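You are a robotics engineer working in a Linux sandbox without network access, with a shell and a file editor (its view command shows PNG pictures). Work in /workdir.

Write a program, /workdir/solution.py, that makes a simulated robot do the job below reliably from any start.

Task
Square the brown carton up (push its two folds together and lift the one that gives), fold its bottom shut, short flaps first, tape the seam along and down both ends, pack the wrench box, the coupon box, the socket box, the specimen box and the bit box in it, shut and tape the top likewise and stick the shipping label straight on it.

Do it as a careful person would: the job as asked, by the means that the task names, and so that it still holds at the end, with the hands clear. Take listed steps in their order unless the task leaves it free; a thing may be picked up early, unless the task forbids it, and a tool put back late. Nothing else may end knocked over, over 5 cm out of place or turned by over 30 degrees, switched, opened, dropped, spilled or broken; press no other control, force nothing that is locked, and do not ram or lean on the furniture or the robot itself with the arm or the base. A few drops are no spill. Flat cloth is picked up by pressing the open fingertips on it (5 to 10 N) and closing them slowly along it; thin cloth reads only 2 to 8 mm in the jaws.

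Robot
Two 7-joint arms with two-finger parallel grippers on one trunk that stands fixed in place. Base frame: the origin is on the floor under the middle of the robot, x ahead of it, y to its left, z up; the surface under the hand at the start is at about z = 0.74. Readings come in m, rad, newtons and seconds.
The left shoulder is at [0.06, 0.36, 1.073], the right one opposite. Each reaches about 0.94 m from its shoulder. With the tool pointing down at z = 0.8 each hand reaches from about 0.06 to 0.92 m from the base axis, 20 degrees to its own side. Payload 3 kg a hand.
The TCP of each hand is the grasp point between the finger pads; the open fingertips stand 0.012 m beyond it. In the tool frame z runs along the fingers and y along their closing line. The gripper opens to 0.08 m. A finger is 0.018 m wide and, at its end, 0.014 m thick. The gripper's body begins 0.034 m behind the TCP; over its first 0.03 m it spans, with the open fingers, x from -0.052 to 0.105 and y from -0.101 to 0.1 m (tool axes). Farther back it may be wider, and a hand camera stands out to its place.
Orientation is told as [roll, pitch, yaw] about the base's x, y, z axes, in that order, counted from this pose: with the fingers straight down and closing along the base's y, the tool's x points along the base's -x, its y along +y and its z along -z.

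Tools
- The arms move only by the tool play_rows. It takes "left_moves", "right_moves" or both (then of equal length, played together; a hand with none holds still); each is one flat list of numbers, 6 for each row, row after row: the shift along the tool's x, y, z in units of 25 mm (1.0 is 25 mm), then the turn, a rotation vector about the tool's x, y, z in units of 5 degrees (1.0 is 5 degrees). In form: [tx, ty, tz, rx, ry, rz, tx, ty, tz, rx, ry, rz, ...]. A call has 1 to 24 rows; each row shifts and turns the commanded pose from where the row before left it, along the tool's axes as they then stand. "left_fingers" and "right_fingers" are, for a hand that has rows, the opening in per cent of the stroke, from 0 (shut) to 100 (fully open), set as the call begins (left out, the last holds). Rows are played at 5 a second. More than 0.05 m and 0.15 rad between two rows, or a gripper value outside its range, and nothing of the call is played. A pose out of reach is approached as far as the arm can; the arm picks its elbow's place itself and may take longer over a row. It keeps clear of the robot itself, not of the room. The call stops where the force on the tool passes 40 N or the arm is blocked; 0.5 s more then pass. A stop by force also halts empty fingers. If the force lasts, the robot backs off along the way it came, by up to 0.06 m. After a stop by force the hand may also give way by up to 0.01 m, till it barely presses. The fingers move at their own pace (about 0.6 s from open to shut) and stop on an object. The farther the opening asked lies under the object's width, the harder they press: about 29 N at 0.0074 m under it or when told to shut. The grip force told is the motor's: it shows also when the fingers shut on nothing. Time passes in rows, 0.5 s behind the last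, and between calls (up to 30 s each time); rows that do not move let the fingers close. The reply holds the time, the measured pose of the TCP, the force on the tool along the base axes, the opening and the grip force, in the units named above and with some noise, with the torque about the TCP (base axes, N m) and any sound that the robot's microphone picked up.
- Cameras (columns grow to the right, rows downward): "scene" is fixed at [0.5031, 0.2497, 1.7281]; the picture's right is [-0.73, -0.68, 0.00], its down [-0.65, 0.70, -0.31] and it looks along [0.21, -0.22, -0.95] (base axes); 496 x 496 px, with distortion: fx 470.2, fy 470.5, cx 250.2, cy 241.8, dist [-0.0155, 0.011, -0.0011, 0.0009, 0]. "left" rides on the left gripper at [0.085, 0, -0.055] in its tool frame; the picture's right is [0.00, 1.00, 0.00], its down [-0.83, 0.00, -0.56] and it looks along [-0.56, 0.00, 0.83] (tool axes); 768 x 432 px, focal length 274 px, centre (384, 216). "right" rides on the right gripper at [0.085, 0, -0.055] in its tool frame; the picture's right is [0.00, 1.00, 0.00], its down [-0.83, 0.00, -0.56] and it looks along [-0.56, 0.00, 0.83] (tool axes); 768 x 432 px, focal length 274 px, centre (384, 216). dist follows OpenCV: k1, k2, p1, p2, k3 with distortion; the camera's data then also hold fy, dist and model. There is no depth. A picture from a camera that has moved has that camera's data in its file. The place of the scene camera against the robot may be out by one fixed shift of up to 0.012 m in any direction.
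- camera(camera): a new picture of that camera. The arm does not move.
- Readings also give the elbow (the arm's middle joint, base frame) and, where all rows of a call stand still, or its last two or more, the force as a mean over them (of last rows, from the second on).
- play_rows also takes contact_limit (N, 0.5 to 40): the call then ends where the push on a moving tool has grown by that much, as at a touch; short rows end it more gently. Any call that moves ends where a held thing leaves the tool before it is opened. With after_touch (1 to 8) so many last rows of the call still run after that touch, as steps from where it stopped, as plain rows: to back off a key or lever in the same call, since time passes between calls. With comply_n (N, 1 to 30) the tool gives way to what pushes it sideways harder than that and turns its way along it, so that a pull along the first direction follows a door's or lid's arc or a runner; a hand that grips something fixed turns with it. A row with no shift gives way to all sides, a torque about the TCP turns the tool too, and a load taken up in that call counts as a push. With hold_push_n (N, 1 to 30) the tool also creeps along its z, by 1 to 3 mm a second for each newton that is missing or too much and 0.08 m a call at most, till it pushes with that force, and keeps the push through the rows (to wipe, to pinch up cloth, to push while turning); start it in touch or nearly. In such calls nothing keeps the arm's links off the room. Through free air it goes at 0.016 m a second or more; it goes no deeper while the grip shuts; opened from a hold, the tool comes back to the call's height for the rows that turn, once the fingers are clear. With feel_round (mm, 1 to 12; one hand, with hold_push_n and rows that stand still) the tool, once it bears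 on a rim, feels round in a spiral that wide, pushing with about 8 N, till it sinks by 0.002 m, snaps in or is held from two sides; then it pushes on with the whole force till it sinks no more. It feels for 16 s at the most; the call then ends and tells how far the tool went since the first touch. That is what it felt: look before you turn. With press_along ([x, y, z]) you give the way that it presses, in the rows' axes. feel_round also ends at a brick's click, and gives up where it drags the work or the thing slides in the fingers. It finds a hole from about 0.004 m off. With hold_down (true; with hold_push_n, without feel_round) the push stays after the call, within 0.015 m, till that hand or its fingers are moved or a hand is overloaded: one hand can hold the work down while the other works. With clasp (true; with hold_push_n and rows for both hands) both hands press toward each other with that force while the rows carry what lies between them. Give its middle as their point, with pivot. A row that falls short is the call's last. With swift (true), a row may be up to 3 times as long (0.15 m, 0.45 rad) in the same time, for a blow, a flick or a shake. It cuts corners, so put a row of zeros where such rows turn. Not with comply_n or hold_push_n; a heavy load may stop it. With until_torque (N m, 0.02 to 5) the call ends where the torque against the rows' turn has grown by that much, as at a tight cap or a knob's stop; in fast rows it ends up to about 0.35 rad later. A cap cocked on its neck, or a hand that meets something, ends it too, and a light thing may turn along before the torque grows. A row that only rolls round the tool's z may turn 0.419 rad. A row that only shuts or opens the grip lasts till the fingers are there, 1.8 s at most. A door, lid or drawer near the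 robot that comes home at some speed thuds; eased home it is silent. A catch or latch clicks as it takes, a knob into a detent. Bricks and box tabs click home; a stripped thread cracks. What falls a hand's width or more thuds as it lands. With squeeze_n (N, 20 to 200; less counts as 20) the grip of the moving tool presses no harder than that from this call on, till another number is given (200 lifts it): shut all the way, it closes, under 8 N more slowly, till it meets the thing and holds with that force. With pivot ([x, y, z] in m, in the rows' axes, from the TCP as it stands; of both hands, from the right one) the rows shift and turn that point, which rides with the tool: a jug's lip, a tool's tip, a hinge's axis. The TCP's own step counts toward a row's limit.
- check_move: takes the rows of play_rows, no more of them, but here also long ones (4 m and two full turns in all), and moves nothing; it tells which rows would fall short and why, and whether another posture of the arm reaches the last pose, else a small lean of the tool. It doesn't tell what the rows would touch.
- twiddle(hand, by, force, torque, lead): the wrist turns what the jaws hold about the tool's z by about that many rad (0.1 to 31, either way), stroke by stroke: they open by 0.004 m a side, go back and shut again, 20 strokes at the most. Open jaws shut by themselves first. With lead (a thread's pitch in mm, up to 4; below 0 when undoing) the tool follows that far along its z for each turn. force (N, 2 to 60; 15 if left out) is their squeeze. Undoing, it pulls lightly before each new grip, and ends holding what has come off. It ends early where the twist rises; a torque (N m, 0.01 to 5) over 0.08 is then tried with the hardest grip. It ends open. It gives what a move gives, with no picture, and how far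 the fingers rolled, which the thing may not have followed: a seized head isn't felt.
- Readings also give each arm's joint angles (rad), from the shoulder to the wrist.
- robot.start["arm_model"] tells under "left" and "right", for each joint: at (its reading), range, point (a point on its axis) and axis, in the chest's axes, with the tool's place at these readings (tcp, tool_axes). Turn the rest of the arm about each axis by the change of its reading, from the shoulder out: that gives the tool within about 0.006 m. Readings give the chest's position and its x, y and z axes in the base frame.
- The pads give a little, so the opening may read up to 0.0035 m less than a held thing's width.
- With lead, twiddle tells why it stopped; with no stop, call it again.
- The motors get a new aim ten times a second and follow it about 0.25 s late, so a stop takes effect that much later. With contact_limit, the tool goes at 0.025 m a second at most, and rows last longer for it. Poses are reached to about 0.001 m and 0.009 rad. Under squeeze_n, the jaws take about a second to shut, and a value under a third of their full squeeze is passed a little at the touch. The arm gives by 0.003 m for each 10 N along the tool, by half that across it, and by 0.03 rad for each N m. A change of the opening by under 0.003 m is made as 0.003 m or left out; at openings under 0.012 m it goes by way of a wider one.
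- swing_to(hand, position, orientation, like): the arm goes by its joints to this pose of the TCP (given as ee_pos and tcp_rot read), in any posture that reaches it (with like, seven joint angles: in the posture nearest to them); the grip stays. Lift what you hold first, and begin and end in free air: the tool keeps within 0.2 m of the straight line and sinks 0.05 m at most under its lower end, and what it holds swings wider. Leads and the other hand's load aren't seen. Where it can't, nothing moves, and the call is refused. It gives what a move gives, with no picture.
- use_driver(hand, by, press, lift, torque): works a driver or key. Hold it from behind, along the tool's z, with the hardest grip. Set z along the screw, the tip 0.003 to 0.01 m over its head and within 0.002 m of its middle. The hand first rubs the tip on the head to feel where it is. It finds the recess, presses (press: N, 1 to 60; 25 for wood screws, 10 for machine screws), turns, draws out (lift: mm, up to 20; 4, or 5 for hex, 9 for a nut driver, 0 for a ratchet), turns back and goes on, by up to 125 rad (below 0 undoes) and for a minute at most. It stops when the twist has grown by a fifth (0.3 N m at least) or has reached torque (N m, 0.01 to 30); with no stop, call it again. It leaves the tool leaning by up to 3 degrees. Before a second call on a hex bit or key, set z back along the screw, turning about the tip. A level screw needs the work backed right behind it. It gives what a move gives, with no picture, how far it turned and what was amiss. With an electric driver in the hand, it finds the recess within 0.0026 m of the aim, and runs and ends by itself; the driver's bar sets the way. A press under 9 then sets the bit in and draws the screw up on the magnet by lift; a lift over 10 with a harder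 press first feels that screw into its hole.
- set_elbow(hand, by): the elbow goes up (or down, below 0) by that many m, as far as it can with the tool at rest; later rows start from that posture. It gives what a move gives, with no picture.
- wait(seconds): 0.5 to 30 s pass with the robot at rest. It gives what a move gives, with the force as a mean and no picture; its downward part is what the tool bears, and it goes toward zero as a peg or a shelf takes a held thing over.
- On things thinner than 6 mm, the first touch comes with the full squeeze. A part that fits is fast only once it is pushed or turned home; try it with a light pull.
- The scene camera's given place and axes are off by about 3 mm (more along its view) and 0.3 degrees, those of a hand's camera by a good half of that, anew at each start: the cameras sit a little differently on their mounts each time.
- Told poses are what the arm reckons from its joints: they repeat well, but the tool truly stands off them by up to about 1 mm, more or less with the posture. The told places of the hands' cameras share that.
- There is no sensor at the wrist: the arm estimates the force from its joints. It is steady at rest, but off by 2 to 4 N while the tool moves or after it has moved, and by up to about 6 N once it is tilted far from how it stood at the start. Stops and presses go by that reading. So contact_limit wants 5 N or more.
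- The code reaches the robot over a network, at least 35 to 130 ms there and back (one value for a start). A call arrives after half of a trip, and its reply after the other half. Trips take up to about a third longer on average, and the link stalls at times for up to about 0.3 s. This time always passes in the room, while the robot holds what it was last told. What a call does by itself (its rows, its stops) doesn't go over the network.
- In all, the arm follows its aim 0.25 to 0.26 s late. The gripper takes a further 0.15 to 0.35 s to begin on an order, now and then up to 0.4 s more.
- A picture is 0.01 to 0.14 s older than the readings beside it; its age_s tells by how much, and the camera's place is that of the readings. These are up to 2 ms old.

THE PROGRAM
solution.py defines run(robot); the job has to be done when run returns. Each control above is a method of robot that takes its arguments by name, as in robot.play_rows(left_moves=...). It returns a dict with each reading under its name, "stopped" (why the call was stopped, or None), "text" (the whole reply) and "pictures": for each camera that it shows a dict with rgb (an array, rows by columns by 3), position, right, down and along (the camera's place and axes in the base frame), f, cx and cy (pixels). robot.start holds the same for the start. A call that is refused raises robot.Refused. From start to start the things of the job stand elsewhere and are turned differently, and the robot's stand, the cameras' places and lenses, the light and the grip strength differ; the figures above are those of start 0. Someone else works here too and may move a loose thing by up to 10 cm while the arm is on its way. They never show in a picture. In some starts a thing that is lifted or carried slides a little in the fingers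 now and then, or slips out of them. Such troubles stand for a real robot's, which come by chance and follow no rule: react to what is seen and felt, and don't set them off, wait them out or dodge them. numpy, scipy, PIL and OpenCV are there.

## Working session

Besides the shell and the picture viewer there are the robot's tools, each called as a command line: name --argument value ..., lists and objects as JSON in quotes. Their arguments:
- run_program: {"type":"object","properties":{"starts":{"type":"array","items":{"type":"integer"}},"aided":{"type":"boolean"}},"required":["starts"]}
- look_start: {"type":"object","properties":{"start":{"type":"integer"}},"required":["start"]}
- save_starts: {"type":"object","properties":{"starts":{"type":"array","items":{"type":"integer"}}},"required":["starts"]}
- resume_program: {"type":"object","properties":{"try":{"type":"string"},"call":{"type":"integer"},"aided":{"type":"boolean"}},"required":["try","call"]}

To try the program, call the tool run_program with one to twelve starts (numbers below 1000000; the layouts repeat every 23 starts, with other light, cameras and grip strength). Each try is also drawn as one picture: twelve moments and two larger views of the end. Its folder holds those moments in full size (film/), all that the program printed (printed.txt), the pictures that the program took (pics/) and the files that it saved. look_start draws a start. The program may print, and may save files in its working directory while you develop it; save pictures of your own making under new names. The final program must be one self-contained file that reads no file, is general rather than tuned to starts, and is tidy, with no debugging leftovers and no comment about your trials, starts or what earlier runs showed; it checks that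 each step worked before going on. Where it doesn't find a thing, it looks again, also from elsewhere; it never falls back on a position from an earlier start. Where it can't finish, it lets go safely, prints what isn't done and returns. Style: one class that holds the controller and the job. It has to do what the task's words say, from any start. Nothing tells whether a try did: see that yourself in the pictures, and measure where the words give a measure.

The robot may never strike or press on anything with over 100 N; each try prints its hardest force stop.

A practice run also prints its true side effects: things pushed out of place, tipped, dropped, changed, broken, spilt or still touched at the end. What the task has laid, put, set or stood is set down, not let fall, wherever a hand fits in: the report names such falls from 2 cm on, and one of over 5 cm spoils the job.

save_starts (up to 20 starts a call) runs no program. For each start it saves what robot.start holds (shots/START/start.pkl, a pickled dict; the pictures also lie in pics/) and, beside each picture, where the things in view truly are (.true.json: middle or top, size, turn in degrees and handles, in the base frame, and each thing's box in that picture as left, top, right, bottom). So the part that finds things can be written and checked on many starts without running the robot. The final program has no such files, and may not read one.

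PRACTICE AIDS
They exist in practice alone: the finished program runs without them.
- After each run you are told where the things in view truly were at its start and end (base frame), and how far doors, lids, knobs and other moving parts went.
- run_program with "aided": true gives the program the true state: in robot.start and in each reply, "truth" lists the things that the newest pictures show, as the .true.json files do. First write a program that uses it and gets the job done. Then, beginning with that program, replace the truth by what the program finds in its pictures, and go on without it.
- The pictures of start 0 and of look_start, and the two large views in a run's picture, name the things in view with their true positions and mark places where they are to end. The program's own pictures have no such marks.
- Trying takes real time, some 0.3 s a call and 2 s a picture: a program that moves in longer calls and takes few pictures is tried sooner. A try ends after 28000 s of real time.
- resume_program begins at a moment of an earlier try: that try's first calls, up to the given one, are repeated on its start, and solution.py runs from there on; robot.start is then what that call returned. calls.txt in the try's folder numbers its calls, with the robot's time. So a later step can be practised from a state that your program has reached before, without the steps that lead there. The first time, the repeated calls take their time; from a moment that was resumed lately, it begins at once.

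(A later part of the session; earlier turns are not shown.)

```bash
cd /workdir && cat build.sh && wc -l src/*.py && cat src/d_job.py
```

```text
#!/bin/bash
set -e
# build.sh [truth|assist|free] ; without an argument the clean program
cd /workdir/src; cat a_geom.py a_shapes.py b_motion.py c_vision.py d_job.py > ../solution.py
if [ -n "$1" ]; then sed "s/MODE='truth'/MODE='$1'/" z_dev.py >> ../solution.py; fi
if [ -n "$2" ]; then cat /workdir/$2 >> ../solution.py; fi
python3 -m py_compile ../solution.py
  149 src/a_geom.py
  230 src/a_shapes.py
  168 src/b_motion.py
  114 src/c_vision.py
  738 src/d_job.py
  113 src/z_dev.py
 1512 total

    def work_carton(self, action, height, before, *after):
        """Act till the carton, seen from this height, has the first of the shapes after."""
        def see(views):
            self.carton = goal
            if self.see_carton(views, *after):
                return "done"
            self.carton = start
            return self.see_carton(views, before) and "not done"

        for _ in range(3):
            start = self.carton
            if not self.attempt(action):
                for hand in HANDS:
                    self.withdraw(hand)
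            goal = self.carton
            self.flank(height)
            if self.search("the carton", HANDS, see) == "done":
                return
        raise RuntimeError(f"{action.__name__} leaves the carton as it was")

    # Squaring the carton up

    def at_fold(self, hand, y, z):
        """The pose in which the inner edge of the fingertips is at (y, z) of the flat carton."""
        pose = self.leaning(7) @ shift(FINGER_HALF, 0, -TIP)
        return shift(0, y, z) @ (pose if hand == LEFT else mirror(pose))

    def squaring_place(self):
        """Where the flat carton leaves the hands room at both folds."""
        things = self.clutter()
        sheet = [((-HALF_TUBE, RIGHT_FOLD, 0), (HALF_TUBE, LEFT_FOLD, 1))]
        hands = (self.at_fold(LEFT, LEFT_FOLD + 0.014, 0.742),
                 self.at_fold(RIGHT, RIGHT_FOLD - 0.014, 0.748))
        room_now = min(room(self.carton, sheet, things), 0.01)

        def cost(frame):
            x, y = frame[:2, 3]
            at_folds = min(self.hand_room(frame @ hand, 0.04, things) for hand in hands)
            on_the_way = min(room(between(self.carton, frame, part), sheet, things)
                             for part in (0.3, 0.6, 1))
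            return (np.hypot(x - 0.68, y + 0.02) + 0.001 * abs(yaw_of(frame))
                    + 10 * max(0.015 - at_folds, 0) + 5 * max(room_now - on_the_way, 0))

        best = min((place(x, y, yaw_of(self.carton) * part) for part in (0, 0.5, 1)
                    for x in np.arange(0.62, 0.73, 0.02) for y in np.arange(-0.06, 0.05, 0.02)),
                   key=cost)
        return best if cost(best) < cost(self.carton) - 0.025 else None

    def drag_flat(self, goal):
        things = self.clutter()
        options = [shift(x, y, 0.7615) @ CAMERA_BEHIND for x in (0, -0.035) for y in (-0.2, -0.18)]
        grips = {LEFT: shift(0, 0.05, 0.7595) @ CAMERA_BEHIND,
                 RIGHT: max(options, key=lambda grip: min(
                     self.hand_room(self.carton @ grip, 0.04, things), 0.015))}

        def follow(frames, **options):
            self.move({hand: [frame @ grips[hand] for frame in frames] for hand in HANDS}, **options)

        follow([shift(-0.03, 0, 0.16) @ self.carton], fingers=OPEN, settle=2)
        self.find_carton(flat_shape())
        follow([shift(z=0.02) @ self.carton], fingers=0.04)
        follow([self.carton], step=0.008, settle=1)
        follow([between(self.carton, goal, part / 4) for part in (1, 2, 3, 4)], step=0.01, settle=2)
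        self.spread(0.01, 0.03)
        self.spread(0.07, 0.15)
        self.carton = goal

    def raise_walls(self):
        """Push the folds together, lift the right one and bend the walls past square."""
        def folds(pairs, **options):
            self.move({hand: [self.carton @ self.at_fold(hand, *pair[i]) for pair in pairs]
                       for i, hand in enumerate(HANDS)}, **options)

        def corner(angle, crease, rise):
            sin, cos = sin_cos(angle)
            return crease - 2 * HALF_W * cos, 0.7425 + 2 * HALF_W * sin + rise

        def left_crease(angle):
            """The rising left wall meets the hand's body, which shoves the carton aside."""
            sin, cos = sin_cos(angle)
            return LEFT_FOLD + min(-BOARD * sin, -0.0337 - (BOARD - 0.0612 * cos) / sin)

        left, right = LEFT_FOLD, RIGHT_FOLD
        folds([((left + 0.012, 0.83), (right - 0.014, 0.83))], fingers=OPEN, settle=2)
        self.find_carton(flat_shape())
        folds([((left + 0.012, 0.79), (right - 0.014, 0.79))], fingers=0.04)
        folds([((left + 0.012, 0.75), (right - 0.014, 0.754))], step=0.015, settle=1)
        folds([((left + 0.012, 0.7437), (right - 0.014, 0.748))], step=0.002, settle=1)
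        folds([((left - 0.005, 0.7437), (right + 0.006, 0.748))], step=0.005, settle=2)
        folds([((left - 0.006, 0.7437), (right + 0.008, 0.758)),
               ((left - 0.007, 0.7437), (right + 0.013, 0.773))], step=0.003, settle=2)
        folds([((left, 0.7437), corner(angle, left_crease(angle) - 2 * HALF_L + 0.005,
                                      np.interp(angle, (65, 88), (0, -0.003))))
               for angle in sweep(9, 95, 3)], settle=1)
        self.go(LEFT, self.carton @ self.at_fold(LEFT, left + 0.014, 0.755), step=0.005)
        self.go(LEFT, self.carton @ self.at_fold(LEFT, left + 0.11, 0.9))
        self.carton = self.carton @ shift(0, left_crease(95) + 0.005 - left)

        def bend(angles, rises):
            poses = [self.at_fold(RIGHT, *corner(angle, -HALF_L, np.interp(angle, *rises)))
                     for angle in angles]
            self.go(RIGHT, *(self.carton @ pose for pose in poses))

        bend(sweep(95, 135, 2), ((95, 135), (-0.003, 0.001)))
        self.wait(7)
        bend(sweep(135, 90, 3), ((90, 110, 135), (0.012, 0.005, 0.003)))
        self.go_by(RIGHT, 0, 0, 0.03, step=0.008)
        self.spread(0.05, 0.08)

    def open_tube(self):
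        goal = self.squaring_place()
        if goal is not None:
            self.drag_flat(goal)
        self.raise_walls()

    def square_up(self):
        self.work_carton(self.open_tube, 1.05, flat_shape(), *map(lying_shape, (0, -12, 12)))

    # Turning the carton over between both hands

    def turn_over(self, half, grip, lift, angles, tilts, goal):
        """Clasp the walls at grip, turn the carton about y and set it down with the grip at goal."""
        def clasp(frame, out, part):
            angle = angles[0] + (angles[1] - angles[0]) * part
            tilt = np.interp(part, *tilts)
            edge = np.copysign(FINGER_HALF, tilt)
            pose = (turn(Y, angle) @ shift(0, half + out, edge) @ self.leaning(90 - tilt)
                    @ shift(edge, 0, -TIP))
            return frame @ pose, frame @ mirror(pose)

        def follow(steps, **options):
            self.move(dict(zip(HANDS, zip(*(clasp(*step) for step in steps)))), **options)

        def at_height(frame, z):
            return shift(z=z - frame[2, 3]) @ frame

        squeeze = -0.004
        follow([(at_height(grip, 0.99), 0.06, 0)], fingers=0.05)
        follow([(grip, 0.025, 0), (grip, 0.006, 0)])
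        follow([(grip, squeeze, 0)], step=0.003, settle=2)
        follow([(at_height(grip, lift), squeeze, 0)], step=0.02, settle=1)
        parts = np.linspace(0, 1, int(abs(angles[1] - angles[0]) / 6.6) + 1)[1:]
        follow([(at_height(between(grip, goal, part), lift), squeeze, part) for part in parts],
               swing=8.4, settle=2)
        follow([(shift(z=0.01) @ goal, squeeze, 1)], step=0.02, settle=1)
        follow([(shift(z=-0.002) @ goal, squeeze, 1)], step=0.004, settle=2)
        follow([(goal, 0.006, 1)], step=0.005)
        follow([(shift(z=0.02) @ goal, 0.026, 1), (at_height(goal, 1.0), 0.05, 1)])

    def stand_up(self):
        """Stand the carton on its top flaps, its length across the table."""
        goal = place(0.665, -0.06, 0)
        self.turn_over(OUTER_L, self.carton @ shift(0.005, 0, 0.838), 0.915, (-35, 55),
                       ((0, 1), (47, 47)), goal @ shift(0.025, 0, 0.86))
        self.carton = goal @ turn(Z, 90)

    def flip(self):
        tilts = ((0, 0.22, 0.39, 0.56, 0.72, 0.89, 1), (-40, -30, -20, -10, 10, 35, 47))
        self.go_both(self.carton, [shift(-0.03, 0.26, 1.03) @ CAMERA_BEHIND])
        self.turn_over(OUTER_W, self.carton @ shift(z=0.836), 0.91, (180, 0), tilts,
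                       WORKPLACE @ shift(z=0.8195))
        self.carton = WORKPLACE

    def turn_upright(self):
        taped = taped_shape(BOTTOM_FACE)
        self.work_carton(self.flip, 1.05, taped, carton_shape(TOP_FACE, 0, 0), taped)

    # The bottom

    def fold_bottom_short_flaps(self):
        hand = turn(X, -30) @ CAMERA_BEHIND
        tips = [(0, -OPEN / 2 - offset, TIP) for offset in (0, FINGER_THICK)]
        hinge = np.array([0, HALF_L, BOTTOM_FACE - 2 * BOARD])

        def pose(angle, press, radius=None):
            radius = radius or np.interp(angle, (0, 60, 90, 130), (0.055, 0.045, 0.04, 0.034))
            return self.on_flap(hinge, Y, angle, radius, hand, tips, press)

        frame = self.carton @ turn(Z, -90)
        self.spread(0.06, 0)
        self.go_both(frame, [pose(0, -0.06, 0.14), pose(0, -0.03, 0.1), pose(0, -0.01)], fingers=OPEN)
        self.go_both(frame, [pose(angle, 0.002) for angle in sweep(0, 160)])
        self.wait(10)
        self.go_both(frame, [pose(angle, -0.001) for angle in sweep(160, 70)])
        self.spread(0.07, 0.12)

    def carry_round(self):
        """Carry the carton round by a long flap till its length points away from the robot."""
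        pinch = shift(0, -HALF_W - BOARD / 2, 0.97) @ CAMERA_BEHIND
        start = self.carton
        self.move({LEFT: [shift(0.65, 0.27, 1.08) @ CAMERA_OUTSIDE],
                   RIGHT: [shift(z=0.08) @ start @ pinch]}, fingers=0.04)
        self.go(RIGHT, start @ pinch)
        self.set_fingers(RIGHT, 0)
        self.go_by(RIGHT, 0, 0, 0.02, step=0.01)
        self.go(RIGHT, *(shift(z=0.02) @ between(start, WORKPLACE, part) @ pinch
                         for part in np.linspace(0, 1, 14)))
        self.go(RIGHT, WORKPLACE @ pinch, step=0.007, settle=2)

    def turn_lengthwise(self):
        for _ in range(4):
            self.attempt(self.carry_round)
            self.carton = place(*self.told[RIGHT][:2, 3], yaw_of(self.told[RIGHT]) % 360 - 180)
            self.carton = self.carton @ shift(0, HALF_W + BOARD / 2)
            self.set_fingers(RIGHT, 0.04)
            self.go_by(RIGHT, 0, 0, 0.08)
            self.go_by(RIGHT, 0, -0.08, 0.04)
            self.flank(1.1)
            self.find_carton(carton_shape(BOTTOM_FACE, 92, 0))
            if near(self.carton, WORKPLACE, 0.015, 7):
                return
        raise RuntimeError("could not turn the carton lengthwise")

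    def fold_bottom_long_flaps(self):
        def pose(angle, press, radius=0.06):
            return self.on_long_flap(BOTTOM_FACE, angle, radius, 40, press)

        self.go_both(self.carton, [pose(0, -0.05, 0.13), pose(0, -0.01)], fingers=OPEN)
        self.go_both(self.carton, [pose(angle, 0.001 + angle * 2e-5) for angle in sweep(0, 90)])
        self.wait(10)
        self.go_both(self.carton, [pose(angle, -0.002) for angle in sweep(90, 40)])
        self.spread(0.1, 0.08)

    def hold_shut(self, face):
        """Press both long flaps down with the left hand astride the seam."""
        astride = self.carton @ shift(-0.065, 0, face + 0.009) @ turn(Y, -16) @ CAMERA_BEHIND
        self.go_by(RIGHT, 0, -0.14, 0)
        self.go(LEFT, shift(z=0.09) @ astride, fingers=0.05)
        self.go(LEFT, astride, step=0.012, settle=2)

    def shut_bottom(self):
        """Fold the bottom flaps and leave the left hand holding the long ones down."""
        def shapes(shorts, longs):
            return [carton_shape(BOTTOM_FACE, *angles) for angles in itertools.product(shorts, longs)]

        standing, short_in = shapes((0, 92), [0])
        self.work_carton(self.stand_up, 1.1, lying_shape(0), standing)
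        self.work_carton(self.fold_bottom_short_flaps, 1.1, standing,
                         *shapes((92, (92, 0), (0, 92)), [0]))
        self.turn_lengthwise()
        self.work_carton(self.fold_bottom_long_flaps, 1.08, short_in,
                         *shapes([92], (52, (52, 0), (0, 52))))
        self.hold_shut(BOTTOM_FACE)

    # Taping

    def find_gun(self):
        """Place the gun from close by, following it if it lies elsewhere now."""
        for _ in range(3):
            expected = self.gun
            self.go(RIGHT, *(self.reachable(RIGHT, shift(x, 0, z) @ self.gun @ GUN_GRIP)
                             for x, z in ((0, 0.2), (-0.03, 0.11))), fingers=OPEN, settle=2)
            self.search("the tape gun", [RIGHT], self.see_gun)
            if near(self.gun, expected, 0.04, 15):
                return

    def has_gun(self):
        return (self.gun_home is not None and self.gap(RIGHT) > HANDLE_WIDTH / 2
                and self.reading["right_grasp_force"] > 10)

    def take_gun(self):
        """Pick the gun up; return how its handle looked in the fingers before the lift."""
        self.find_gun()
        grip = self.gun @ GUN_GRIP
        self.go(RIGHT, shift(z=0.05) @ grip, fingers=0.06)
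        self.go(RIGHT, grip, step=0.02, settle=1, contact_limit=10)
        self.set_fingers(RIGHT, 0)
        if not self.holds(RIGHT, HANDLE_WIDTH):
            raise RuntimeError("the fingers missed the gun's handle")
        if self.gun_home is None:
            self.gun_home = self.gun
        marks = handle_marks(self.look(RIGHT))
        self.go(RIGHT, *(shift(z=z) @ grip for z in (0.005, 0.015, 0.03, 0.05, 0.075, 0.1)), GUN_LEVEL)
        return marks

    def fetch_gun(self, face):
        """Bring the gun over the carton's far end, checking that it sits as taken."""
        marks = self.take_gun()
        self.go(RIGHT, self.gun_pose(0.64, -0.3, face + 0.06, 0),
                self.carton @ self.gun_pose(GUN_END - 0.03, -0.14, face + 0.05, -3),
                self.carton @ self.gun_pose(GUN_END + 0.014, 0, face + 0.03, -6), settle=2)
        if np.any(np.abs(handle_marks(self.look(RIGHT)) - marks) > (6, 14)):
            raise RuntimeError("the gun has slid in the fingers")

    def lay_gun_down(self):
        grip = self.gun_home @ GUN_GRIP
        if self.told[RIGHT][1, 3] > -0.26:
            away = 0.02 * np.sign(self.told[RIGHT][0, 3] - self.carton[0, 3])
            self.go(RIGHT, *(self.reachable(RIGHT, shift(away, y, z) @ self.told[RIGHT])
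                             for y, z in ((0, 0.02), (-0.2, 0.08))),
                    self.gun_pose(0.62, -0.3, 0.95, -10))
        self.go(RIGHT, GUN_LEVEL)
        self.go(RIGHT, *(shift(z=z) @ grip for z in (0.1, 0.07, 0.045, 0.025, 0.012)))
        self.touch(RIGHT, shift(z=-0.001) @ grip)
        self.set_fingers(RIGHT, 0.06)
        self.gun, self.gun_home = self.gun_home, None
< truncated lines 313-460 >
... frame, (length, width, height) = self.boxes[name]
        things = self.obstacles(name, *ignored)
        things = things[np.hypot(*(things[:, :2] - frame[:2, 3]).T) < 0.2]
        grasps = []
        for quarter, lean, slack, offset in itertools.product(
                range(4), range(-30, 31, 5), (0.018, 0.01), (0, -0.015, 0.015)):
            across, along = (length, width) if quarter % 2 else (width, length)
            pose = (frame @ turn(Z, 90 * quarter) @ shift(offset, 0, TABLE + height - 0.012)
                    @ turn(Y, lean) @ aim(-Z, X) @ shift(z=-TIP))
            camera_side = (yaw_of(frame) + 90 * quarter + 90) % 360 - 90
            if (across < 0.064 and 0 <= camera_side <= 235
                    and 0.012 < abs(BOXES[name][2][0]) - offset < 0.051
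                    and apply(pose, (0.11, 0, -0.046))[2] > TABLE + 0.012
                    and self.within_reach(LEFT, shift(z=0.05) @ pose)
                    and self.within_reach(LEFT, pose)):
                free = self.hand_room(pose, across + slack, things)
                merit = min(free, 0.008) + 0.3 * slack - 0.0001 * abs(lean) - 0.2 * abs(offset)
                dip = (along / 2 + abs(offset)) * sin_cos(abs(lean))[0]
                grasps.append({"merit": merit, "free": free, "pose": pose, "width": across,
                               "opening": across + slack, "offset": offset, "dip": dip})
        if not grasps:
            raise RuntimeError(f"the {name} box is out of reach")
        return max(grasps, key=lambda grasp: grasp["merit"])

    def find_box(self, name):
        """Place the named box and the others that are in view."""
        def see(views):
            for other in self.boxes:
                top = self.box_top(other)
                if other != name and len(sample(views[0], views[0]["free"], top)) > 0.9 * len(top):
                    self.see_box(views, other)
            return self.see_box(views, name)

        self.search(f"the {name} box", [LEFT], see)

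    def hover(self, name):
        pose = self.plan_grasp(name)["pose"]
        self.go(LEFT, *(self.reachable(LEFT, shift(z=z) @ pose) for z in (0.13, 0.1)),
                fingers=OPEN, settle=2)
        self.find_box(name)

    def grip_box(self, name, grasp):
        self.go(LEFT, self.reachable(LEFT, shift(z=0.07) @ grasp["pose"]),
                shift(z=0.035) @ grasp["pose"], fingers=grasp["opening"], settle=2)
        self.go(LEFT, grasp["pose"], step=0.01, settle=1, contact_limit=10)
        self.set_fingers(LEFT, 0)
        if not self.holds(LEFT, grasp["width"]):
            raise RuntimeError(f"the fingers missed the {name} box")
        self.go_by(LEFT, 0, 0, 0.05, step=0.015)

    def set_box_down(self, grasp, pose):
        self.go(LEFT, shift(z=0.05) @ pose, shift(z=0.012) @ pose)
        self.go(LEFT, pose, step=0.004, settle=1)
        self.set_fingers(LEFT, grasp["opening"])
        self.go(LEFT, shift(z=0.05) @ pose, self.reachable(LEFT, shift(z=0.12) @ pose))

    def make_room(self, name):
        """Move the neighbour that is most in the way of a box to a free spot."""
        def gain(other):
            if other == name:
                return self.plan_grasp(name)["free"] + 0.002
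            return min(self.plan_grasp(name, other)["free"], self.plan_grasp(other)["free"])

        neighbour = max(self.boxes, key=gain)
        if neighbour == name:
            return
        self.hover(neighbour)
        grasp, things = self.plan_grasp(neighbour), self.obstacles(neighbour)
        frame, size = self.boxes[neighbour]
        block = [(np.negative(size) / 2, (size[0] / 2, size[1] / 2, 1))]
        steps = [shift(x - frame[0, 3], y - frame[1, 3])
                 for x in np.arange(0.63, 0.82, 0.02) for y in np.arange(0.22, 0.37, 0.02)]
        step = max(steps, key=lambda step: min(room(step @ frame, block, things),
                                               self.hand_room(step @ grasp["pose"], OPEN, things)))
        self.grip_box(neighbour, grasp)
        self.set_box_down(grasp, step @ grasp["pose"])
        self.boxes[neighbour] = step @ frame, size
        self.hover(name)

    def lower_into_carton(self, name, grasp):
        """Bring the box as far down as the hand fits in."""
        x, side, floor = BOXES[name][2]
        under = self.boxes[name][1][2] + grasp["dip"]
        y = side * (HALF_W - grasp["width"] / 2 - 0.028)
        spot = self.carton @ shift(x, y) @ aim(-Z, -np.sign(x) * X) @ shift(grasp["offset"])
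        carry, release = max(0.9, 0.868 + under), max(0.807, floor + under + 0.003)
        self.go(LEFT, self.reachable(LEFT, shift(z=0.08) @ self.told[LEFT]), shift(z=carry) @ BESIDE,
                shift(0, 0.21, carry) @ spot, shift(z=carry) @ spot, settle=1)
        self.go(LEFT, shift(z=release + 0.02) @ spot, step=0.025)
        self.go(LEFT, shift(z=release) @ spot, step=0.005, settle=1)
        if not self.holds(LEFT, grasp["width"]):
            raise RuntimeError(f"the {name} box is not in the fingers")

    def leave_carton(self):
        """Take the left hand up out of the carton and over to the boxes."""
        self.go_by(LEFT, 0, 0, max(0.92 - self.told[LEFT][2, 3], 0))
        self.go_by(LEFT, 0, max(0.16 - self.told[LEFT][1, 3], 0), 0)
        self.go(LEFT, shift(z=0.92) @ BESIDE)

    def pack_box(self, name):
        self.hover(name)
        if self.plan_grasp(name)["free"] < 0.003:
            self.make_room(name)
        grasp = self.plan_grasp(name)
        self.grip_box(name, grasp)
        if self.attempt(self.lower_into_carton, name, grasp):
            self.set_fingers(LEFT, grasp["width"] + 0.008)
            del self.boxes[name]
        elif self.holds(LEFT, grasp["width"]):
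            self.leave_carton()
            self.set_box_down(grasp, grasp["pose"])

    def lies_in_carton(self, name):
        """Look down into the carton for the colour of a box."""
        self.go(LEFT, shift(z=1.0) @ BESIDE, self.carton @ shift(0, -0.02, 1.0) @ self.leaning(-15),
                fingers=OPEN, settle=2)
        view = self.look(LEFT)
        inside = patch(self.carton, (-0.1, 0.1), (-0.07, 0.07), 0.78)
        self.go(LEFT, shift(z=1.0) @ BESIDE)
        return np.count_nonzero(sample(view, likeness(view, BOXES[name][1]), inside) > 90) > 10

    def pack(self):
        self.work_carton(self.splay_long_flaps, 1.03,
                         carton_shape(TOP_FACE, 0, 0),
                         *(carton_shape(TOP_FACE, 0, long) for long in (-86, (-86, 0), (0, -86))))
        self.go_by(RIGHT, -0.05, -0.16, 0)
        self.go_by(LEFT, 0, 0.12, -0.04)
        for name in BOXES:
            for _ in range(5):
                if not self.attempt(self.pack_box, name):
                    self.withdraw(LEFT)
                self.leave_carton()
                if name not in self.boxes:
                    break
                self.go(LEFT, OVERLOOK, fingers=OPEN, settle=2)
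                if not self.attempt(self.find_box, name) and self.lies_in_carton(name):
                    del self.boxes[name]
                    break
            else:
                raise RuntimeError(f"could not pack the {name} box")
        self.go_by(LEFT, 0, 0, 0.1)

    # The top

    def shut_top(self):
        """Fold the short flaps, then the long ones, and leave the left hand holding both down."""
        def short(end, angle, radius, press=0.0):
            tips = [(0, end * (OPEN / 2 + offset), TIP) for offset in (0, FINGER_THICK)]
            hinge = np.array([end * HALF_L, 0.035, TOP_FACE - 2 * BOARD])
            return self.carton @ self.on_flap(hinge, end * X, angle, radius, CAMERA_OUTSIDE, tips, press)

        def right_long(angle, radius, tilt, press=0.0):
            return self.carton @ shift(0.07) @ mirror(self.on_long_flap(TOP_FACE, angle, radius, tilt, press))

        def left_long(angle, radius, tilt, press=0.0):
            hand = turn(X, -tilt) @ turn(Y, -18) @ CAMERA_BEHIND
            tips = [(x, 0.03, TIP) for x in (-FINGER_HALF, FINGER_HALF)]
            hinge = np.array([-0.07, HALF_W, TOP_FACE - BOARD])
            return self.carton @ self.on_flap(hinge, Y, angle, radius, hand, tips, press)

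        self.flank(1.03)
        self.find_carton(carton_shape(TOP_FACE, 0, -86))
        steady = self.carton @ mirror(shift(0, 0.083, TOP_FACE - 0.0085) @ self.leaning(25)
                                      @ shift(-FINGER_HALF, 0, -TIP))
        self.go(RIGHT, shift(z=0.06) @ steady, shift(z=0.015) @ steady, fingers=0.016)
        self.go(RIGHT, steady, step=0.004, settle=1)
        self.go(LEFT, short(-1, 0, 0.11, -0.01), short(-1, 0, 0.05, -0.01), fingers=OPEN)
        self.go(LEFT, *(short(-1, angle, np.interp(angle, (0, 90, 122), (0.05, 0.038, 0.046)))
                        for angle in sweep(0, 123)))
        self.wait(10)
        self.go(LEFT, *(short(-1, angle, 0.04) for angle in sweep(120, 60, 10)),
                short(-1, 0, 0.11), short(1, 0, 0.11, -0.01), short(1, 0, 0.06, -0.01))
        self.go(LEFT, *(short(1, angle, 0.06 - 0.002 * angle / 90, 0.002 * angle / 90)
                        for angle in sweep(0, 90, 5)), step=0.01, settle=1)

        self.go_by(RIGHT, 0, -0.03, 0.04)
        self.go_by(RIGHT, 0, -0.09, 0)
        self.go(RIGHT, right_long(-75, 0.11, 38), fingers=0.025)
        self.go(RIGHT, right_long(-94, 0.095, 38), right_long(-97, 0.066, 38), step=0.015)
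        self.go(RIGHT, *(right_long(angle, np.interp(angle, (-90, 0, 90), (0.063, 0.055, 0.048)),
                                    np.interp(angle, (-80, -55, 30), (38, 48, 40)),
                                    0.004 * max(angle, 0) / 90)
                         for angle in sweep(-97, 90, 7.5)), settle=1)

        self.go_by(LEFT, 0, 0, 0.04, step=0.015)
        self.go_by(LEFT, 0, 0.16, 0.04)
        self.go(LEFT, left_long(-90, 0.115, 45, -0.05), fingers=0.06)
        self.go(LEFT, left_long(-103, 0.11, 45), left_long(-103, 0.06, 45), step=0.015)
        self.go(LEFT, *(left_long(angle, np.interp(angle, (-100, 0, 90), (0.06, 0.052, 0.045)),
                                  np.interp(angle, (-60, 70), (45, 0)), 0.004 * max(angle, 0) / 90)
                        for angle in sweep(-103, 90, 7.5)), left_long(90, 0.045, 0, 0.007), settle=1)
        self.go_by(RIGHT, 0, -0.01, 0.03)
        self.go_by(RIGHT, 0, -0.12, 0.08)

    # The label

    def take_label(self):
        """Pinch the label's free end and peel it off the feeder.

        The lower finger swings the end up about the feeder's edge. The hand draws back as it
        closes, so that the finger follows that arc and does not shove the label in.
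        """
        def pinch(depth):
            hinge = self.label @ shift(LABEL_FREE - LABEL_HALF[0], 0, LABEL_HEIGHT)
            return hinge @ LABEL_PINCH @ shift(z=depth)

        self.go(RIGHT, self.reachable(RIGHT, shift(-0.05, 0.03, 0.1) @ pinch(-0.015)), fingers=OPEN, settle=2)
        self.search("the label", [RIGHT], self.see_label)
        self.go(RIGHT, pinch(-0.05), fingers=0.068)
        self.go(RIGHT, pinch(-0.004), step=0.01, settle=1, contact_limit=10)
        for angle in (54, 45, 36, 27, 19, 11, 0):
            sin, cos = sin_cos(angle)
            self.go(RIGHT, pinch(LABEL_DEPTH + 0.003 * sin - LABEL_FREE * cos), step=0.002, settle=1,
                    fingers=2 * LABEL_FREE * sin)
        self.wait(1)
        self.go_by(RIGHT, 0.008, 0, 0.06, step=0.01)
        self.go_by(RIGHT, -0.04, 0, 0.08, settle=2)
        if self.see_label([self.look(RIGHT)]):
            raise RuntimeError("the label is still on the feeder")

    def lay_label(self, spot):
        """Touch the label's far end down, press the rest after it and lever the finger off its glue."""
        def laying(angle):
            sin, cos = sin_cos(angle)
            reach = 2 * LABEL_HALF[0] - LABEL_DEPTH - np.interp(angle, (9, 50), (0.005, 0))
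            return spot @ shift(LABEL_HALF[0] - reach * cos, 0, reach * sin) @ LABEL_PINCH

        first = laying(LABEL_PITCH + 5)
        self.go(RIGHT, shift(z=0.05) @ first, fingers=0, settle=3)
        self.go(RIGHT, shift(z=0.004) @ first, step=0.012)
        self.go(RIGHT, *map(laying, sweep(LABEL_PITCH + 5, 20, 10)), step=0.005, settle=1)
        self.touch(RIGHT, laying(3))
        self.go_by(RIGHT, 0, 0, -0.003, step=0.002, settle=10)
        self.go_by(RIGHT, 0.004, 0, 0.004, fingers=0.014, settle=4)
        self.go(RIGHT, spot @ shift(-0.07, 0, 0.025) @ LABEL_PINCH, step=0.003)
        self.go_by(RIGHT, 0, 0, 0.05, settle=2)

    def see_laid_label(self, views):
        frame, matches = fit(label_shape(TOP_FACE - 0.002), views, self.carton, 0.06, 30,
                             [(label_shape(TOP_FACE - 0.002, 0.002), WHITE)])
        if np.all(matches > (0.2, 0.3)):
            self.label = frame
            return True
        return False

    def stick_label(self):
        self.go_by(LEFT, 0, 0.15, 0)
        for _ in range(3):
            if self.attempt(self.take_label):
                break
            self.withdraw(RIGHT)
        else:
            raise RuntimeError("could not take the label")
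        for _ in range(5):
            self.attempt(self.lay_label, self.carton @ shift(0, 0.037, TOP_FACE - 0.0015))
            if self.attempt(self.search, "the label on the carton", [RIGHT], self.see_laid_label):
                break
        else:
            raise RuntimeError("the label does not stay on the carton")
        for x in (0.035, 0, -0.035):
            dab = self.label @ shift(x, 0, TOP_FACE + TIP) @ turn(Y, -10) @ CAMERA_BEHIND
            self.go(RIGHT, shift(z=0.02) @ dab, fingers=0.02)
            self.go(RIGHT, shift(z=-0.004) @ dab, step=0.005, settle=3)
            self.go(RIGHT, shift(z=0.02) @ dab)
        self.go_by(RIGHT, 0, -0.1, 0.12)
        self.flank(1.0)
        self.find_carton(taped_shape(TOP_FACE))
        self.search("the label on the carton", HANDS, self.see_laid_label)
        if not near(self.label, self.carton, 0.06, 5):
            raise RuntimeError("the label is askew")

    # The job

    def do_job(self):
        steps = [("find the things", self.survey),
                 ("square the carton up", self.square_up),
                 ("shut the bottom", self.shut_bottom),
                 ("tape the bottom", self.tape_seam, BOTTOM_FACE),
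                 ("turn the carton upright", self.turn_upright),
                 ("pack the boxes", self.pack),
                 ("shut the top", self.shut_top),
                 ("tape the top", self.tape_seam, TOP_FACE),
                 ("stick the label on", self.stick_label)]
        for done, (_, *step) in enumerate(steps):
            if not self.attempt(*step):
                self.attempt(self.withdraw, LEFT)
                self.attempt(self.put_gun_back)
                print("Not done:", ", ".join(what for what, *_ in steps[done:]))
                return
        print("The carton is packed, taped and labelled.")


def run(robot):
    Packer(robot).do_job()
```

```bash
cd /workdir && sed -n 305,465p src/d_job.py
```

```text
            else:
                self.withdraw(RIGHT)
                if self.gun_home is not None:
                    self.attempt(self.take_gun)
            if self.gun_home is None:
                return
        raise RuntimeError("could not put the tape gun back")

    @staticmethod
    def gun_pose(x, y, z, lean, longer=0.0):
        """The hand that holds the gun upright with its roller at this point."""
        gun = shift(x, y, z) @ turn(Y, lean) @ aim(-Y, -Z)
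        return gun @ shift(-longer, 0, -GUN_HEIGHT) @ GUN_GRIP

    def is_taped(self, face):
        """Tell whether tape, more orange than the card, lies along the seam and down both ends."""
        def shows_tape(view, frame, side):
            tape, card = (sample(view, view["colours"], patch(frame, (-0.006, 0.006), ys, 0))
                          for ys in (np.sort([0.002 * side, 0.012 * side]),
                                     np.sort([0.04 * side, 0.06 * side])))
            tints = [np.median(colours @ (0, 1, -1)) for colours in (tape, card) if len(colours)]
            return len(tints) < 2 or tints[0] - tints[1] > 0.13

        self.flank(face + 0.14)
        views = self.find_carton(taped_shape(face))
        spots = [(view, shift(x, 0, face), side)
                 for view, side in zip(views, (1, -1)) for x in np.linspace(-0.09, 0.09, 5)]
        self.move({
            LEFT: [self.carton @ shift(-0.13, 0.1, face + 0.1) @ turn(Z, 45) @ CAMERA_OUTSIDE],
            RIGHT: [self.carton @ shift(0.12, -0.11, face + 0.07) @ turn(Z, -135) @ CAMERA_OUTSIDE],
        }, settle=2)
        for hand, yaw in ((LEFT, 180), (RIGHT, 0)):
            end = turn(Z, yaw) @ shift(OUTER_L, 0, face - 0.025) @ turn(Y, 90)
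            spots.append((self.look(hand), end, -1))
        self.flank(face + 0.14)
        return all(shows_tape(view, self.carton @ spot, side) for view, spot, side in spots)

    def roll(self, face, points, step=0.006):
        """Lead the roller through points (x, z, lean) of the seam; return how far the arm gives."""
        self.go(RIGHT, *(self.carton @ self.gun_pose(x, 0, face + z, lean, self.gun_longer)
                         for x, z, lean in points), step=step, swing=3, settle=2)
        return difference(self.told[RIGHT], self.pose(RIGHT))[0]

    def feel(self, face, point, inward):
        """Press the roller in at a point till the arm gives; return the depth and the give."""
        def press(depth):
            return self.roll(face, [point + depth * inward[[0, 2, 1]]], 0.004) @ inward

        free = press(-0.005)
        for depth in (0.002, 0.005, 0.008, 0.011):
            give = free - press(depth)
            if give > 0.0017:
                break
        return depth, give

    def start_strip(self, face):
        """Roll tape up the far end and onto the seam.

        The gun twists in the fingers if the roller catches on an edge, so it goes round the
        edges with clearance, and how far the roller stands out is felt on the top. On a wall
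        the grip yields as well, so the hand closes in all the way to keep the roller pressed.
        """
        self.fetch_gun(face)
        self.gun_longer = 0.0
        self.roll(face, [(GUN_END + 0.014, -0.062, -3)], 0.025)
        self.roll(face, [(GUN_END - 0.007, -0.062, 0)])
        self.roll(face, [(GUN_END - 0.015, 0, 0), (GUN_END - 0.015, ROLLER + 0.002, 0)], 0.004)
        depth, give = self.feel(face, (OUTER_L - 0.008, ROLLER, 0), -Z)
        if give < 0.001:
            raise RuntimeError("the gun's roller does not meet the carton")
        self.gun_longer = give - depth
        self.roll(face, [(OUTER_L - 0.012, ON_TOP, 0), (OUTER_L - 0.06, ON_TOP, 0)])
        if not self.holds(RIGHT, HANDLE_WIDTH):
            raise RuntimeError("the gun has twisted in the fingers")

    def finish_strip(self, face):
        """With the left hand beside the seam, roll on and down the near end, and tear off."""
        hold = self.carton @ self.on_long_flap(face, 90, 0.025, 45, 0.006)
        self.go_by(LEFT, 0, 0, 0.03)
        self.go(LEFT, self.carton @ shift(-0.06, 0.14, face + 0.08) @ turn(Z, 45) @ CAMERA_OUTSIDE)
        self.go(LEFT, shift(0, 0.03, 0.03) @ hold, shift(z=0.01) @ hold, fingers=OPEN)
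        self.go(LEFT, hold, step=0.005, settle=1)
        self.roll(face, [(0, ON_TOP, -5), (-0.055, ON_TOP, -20), (-HALF_L, ON_TOP, -35)])
        self.roll(face, [(0.003 - GUN_END, ROLLER - 0.004, -45), (-0.003 - GUN_END, 0.002, -55),
                         (-0.005 - GUN_END, -0.008, -65)], 0.004)
        depth, _ = self.feel(face, (-GUN_END, -0.012, -65), X)
        self.roll(face, [(depth + 0.001 - GUN_END, -0.03, -65), (depth + 0.002 - GUN_END, -0.065, -65)])
        self.roll(face, [(-GUN_END - 0.012 * k, 0.002 * k - 0.065, 5 * k - 65) for k in range(1, 10)], 0.012)

    def press_again(self, hold):
        """Renew the left hand's press on the flaps, which a stop lets off."""
        self.go_by(LEFT, 0, 0, 0.012, settle=3)
        self.told[LEFT] = self.pose(LEFT)
        self.go(LEFT, hold, step=0.005, settle=2)

    def tape_seam(self, face):
        """Tape the seam that the left hand holds shut; lay another strip if one falls short."""
        for _ in range(5):
            self.go(RIGHT, self.carton @ shift(0.04, -0.2, face + 0.1) @ mirror(CAMERA_OUTSIDE),
                    fingers=OPEN, settle=2)
            self.search("the carton held shut", HANDS, lambda views: self.see_carton(
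                views, carton_shape(face, 90, 90), span=0.02), movers=[RIGHT])
            hold = self.told[LEFT]
            if not self.attempt(self.start_strip, face):
                self.put_gun_back()
                self.press_again(hold)
                continue
            self.attempt(self.finish_strip, face)
            self.go_by(LEFT, 0, 0, 0.02)
            self.go_by(LEFT, 0, 0.1, 0.08)
            self.put_gun_back()
            if self.is_taped(face):
                return
            self.hold_shut(face)
        raise RuntimeError("the tape does not cover the seam and both ends")

    # Packing

    def splay_long_flaps(self):
        def pose(angle, radius, tilt, press):
            return self.on_long_flap(TOP_FACE, angle, radius, tilt, press, inside=True)

        self.go_both(self.carton, [pose(0, 0.12, 15, -0.008), pose(0, 0.055, 15, -0.004)],
                     fingers=0.05)
        self.go_both(self.carton, [pose(-angle, 0.055 + angle / 14000, 15 + angle / 9, 0.002)
                                   for angle in sweep(0, 140, 7.5)])
        self.wait(10)
        self.go_both(self.carton, [pose(-angle, 0.045, 25, -0.002) for angle in sweep(140, 70, 10)])
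        self.spread(0.03, 0.1)

    def obstacles(self, *without):
        """Points on what stands round the boxes."""
        return np.vstack([
            self.clutter(*without),
            patch(self.carton, (-HALF_L, HALF_L), (HALF_W, HALF_W + FLAP), TOP_FACE),
            *(patch(self.carton, (x, x), (-HALF_W, HALF_W), z)
              for x in (-OUTER_L, OUTER_L) for z in np.arange(0.76, 0.92, 0.01))])

    def plan_grasp(self, name, *ignored):
        """The grasp of a box that leaves the hand the most room, here and in the carton."""
        frame, (length, width, height) = self.boxes[name]
        things = self.obstacles(name, *ignored)
        things = things[np.hypot(*(things[:, :2] - frame[:2, 3]).T) < 0.2]
        grasps = []
        for quarter, lean, slack, offset in itertools.product(
                range(4), range(-30, 31, 5), (0.018, 0.01), (0, -0.015, 0.015)):
            across, along = (length, width) if quarter % 2 else (width, length)
            pose = (frame @ turn(Z, 90 * quarter) @ shift(offset, 0, TABLE + height - 0.012)
                    @ turn(Y, lean) @ aim(-Z, X) @ shift(z=-TIP))
            camera_side = (yaw_of(frame) + 90 * quarter + 90) % 360 - 90
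            if (across < 0.064 and 0 <= camera_side <= 235
                    and 0.012 < abs(BOXES[name][2][0]) - offset < 0.051
                    and apply(pose, (0.11, 0, -0.046))[2] > TABLE + 0.012
                    and self.within_reach(LEFT, shift(z=0.05) @ pose)
                    and self.within_reach(LEFT, pose)):
                free = self.hand_room(pose, across + slack, things)
                merit = min(free, 0.008) + 0.3 * slack - 0.0001 * abs(lean) - 0.2 * abs(offset)
                dip = (along / 2 + abs(offset)) * sin_cos(abs(lean))[0]
                grasps.append({"merit": merit, "free": free, "pose": pose, "width": across,
                               "opening": across + slack, "offset": offset, "dip": dip})
        if not grasps:
```

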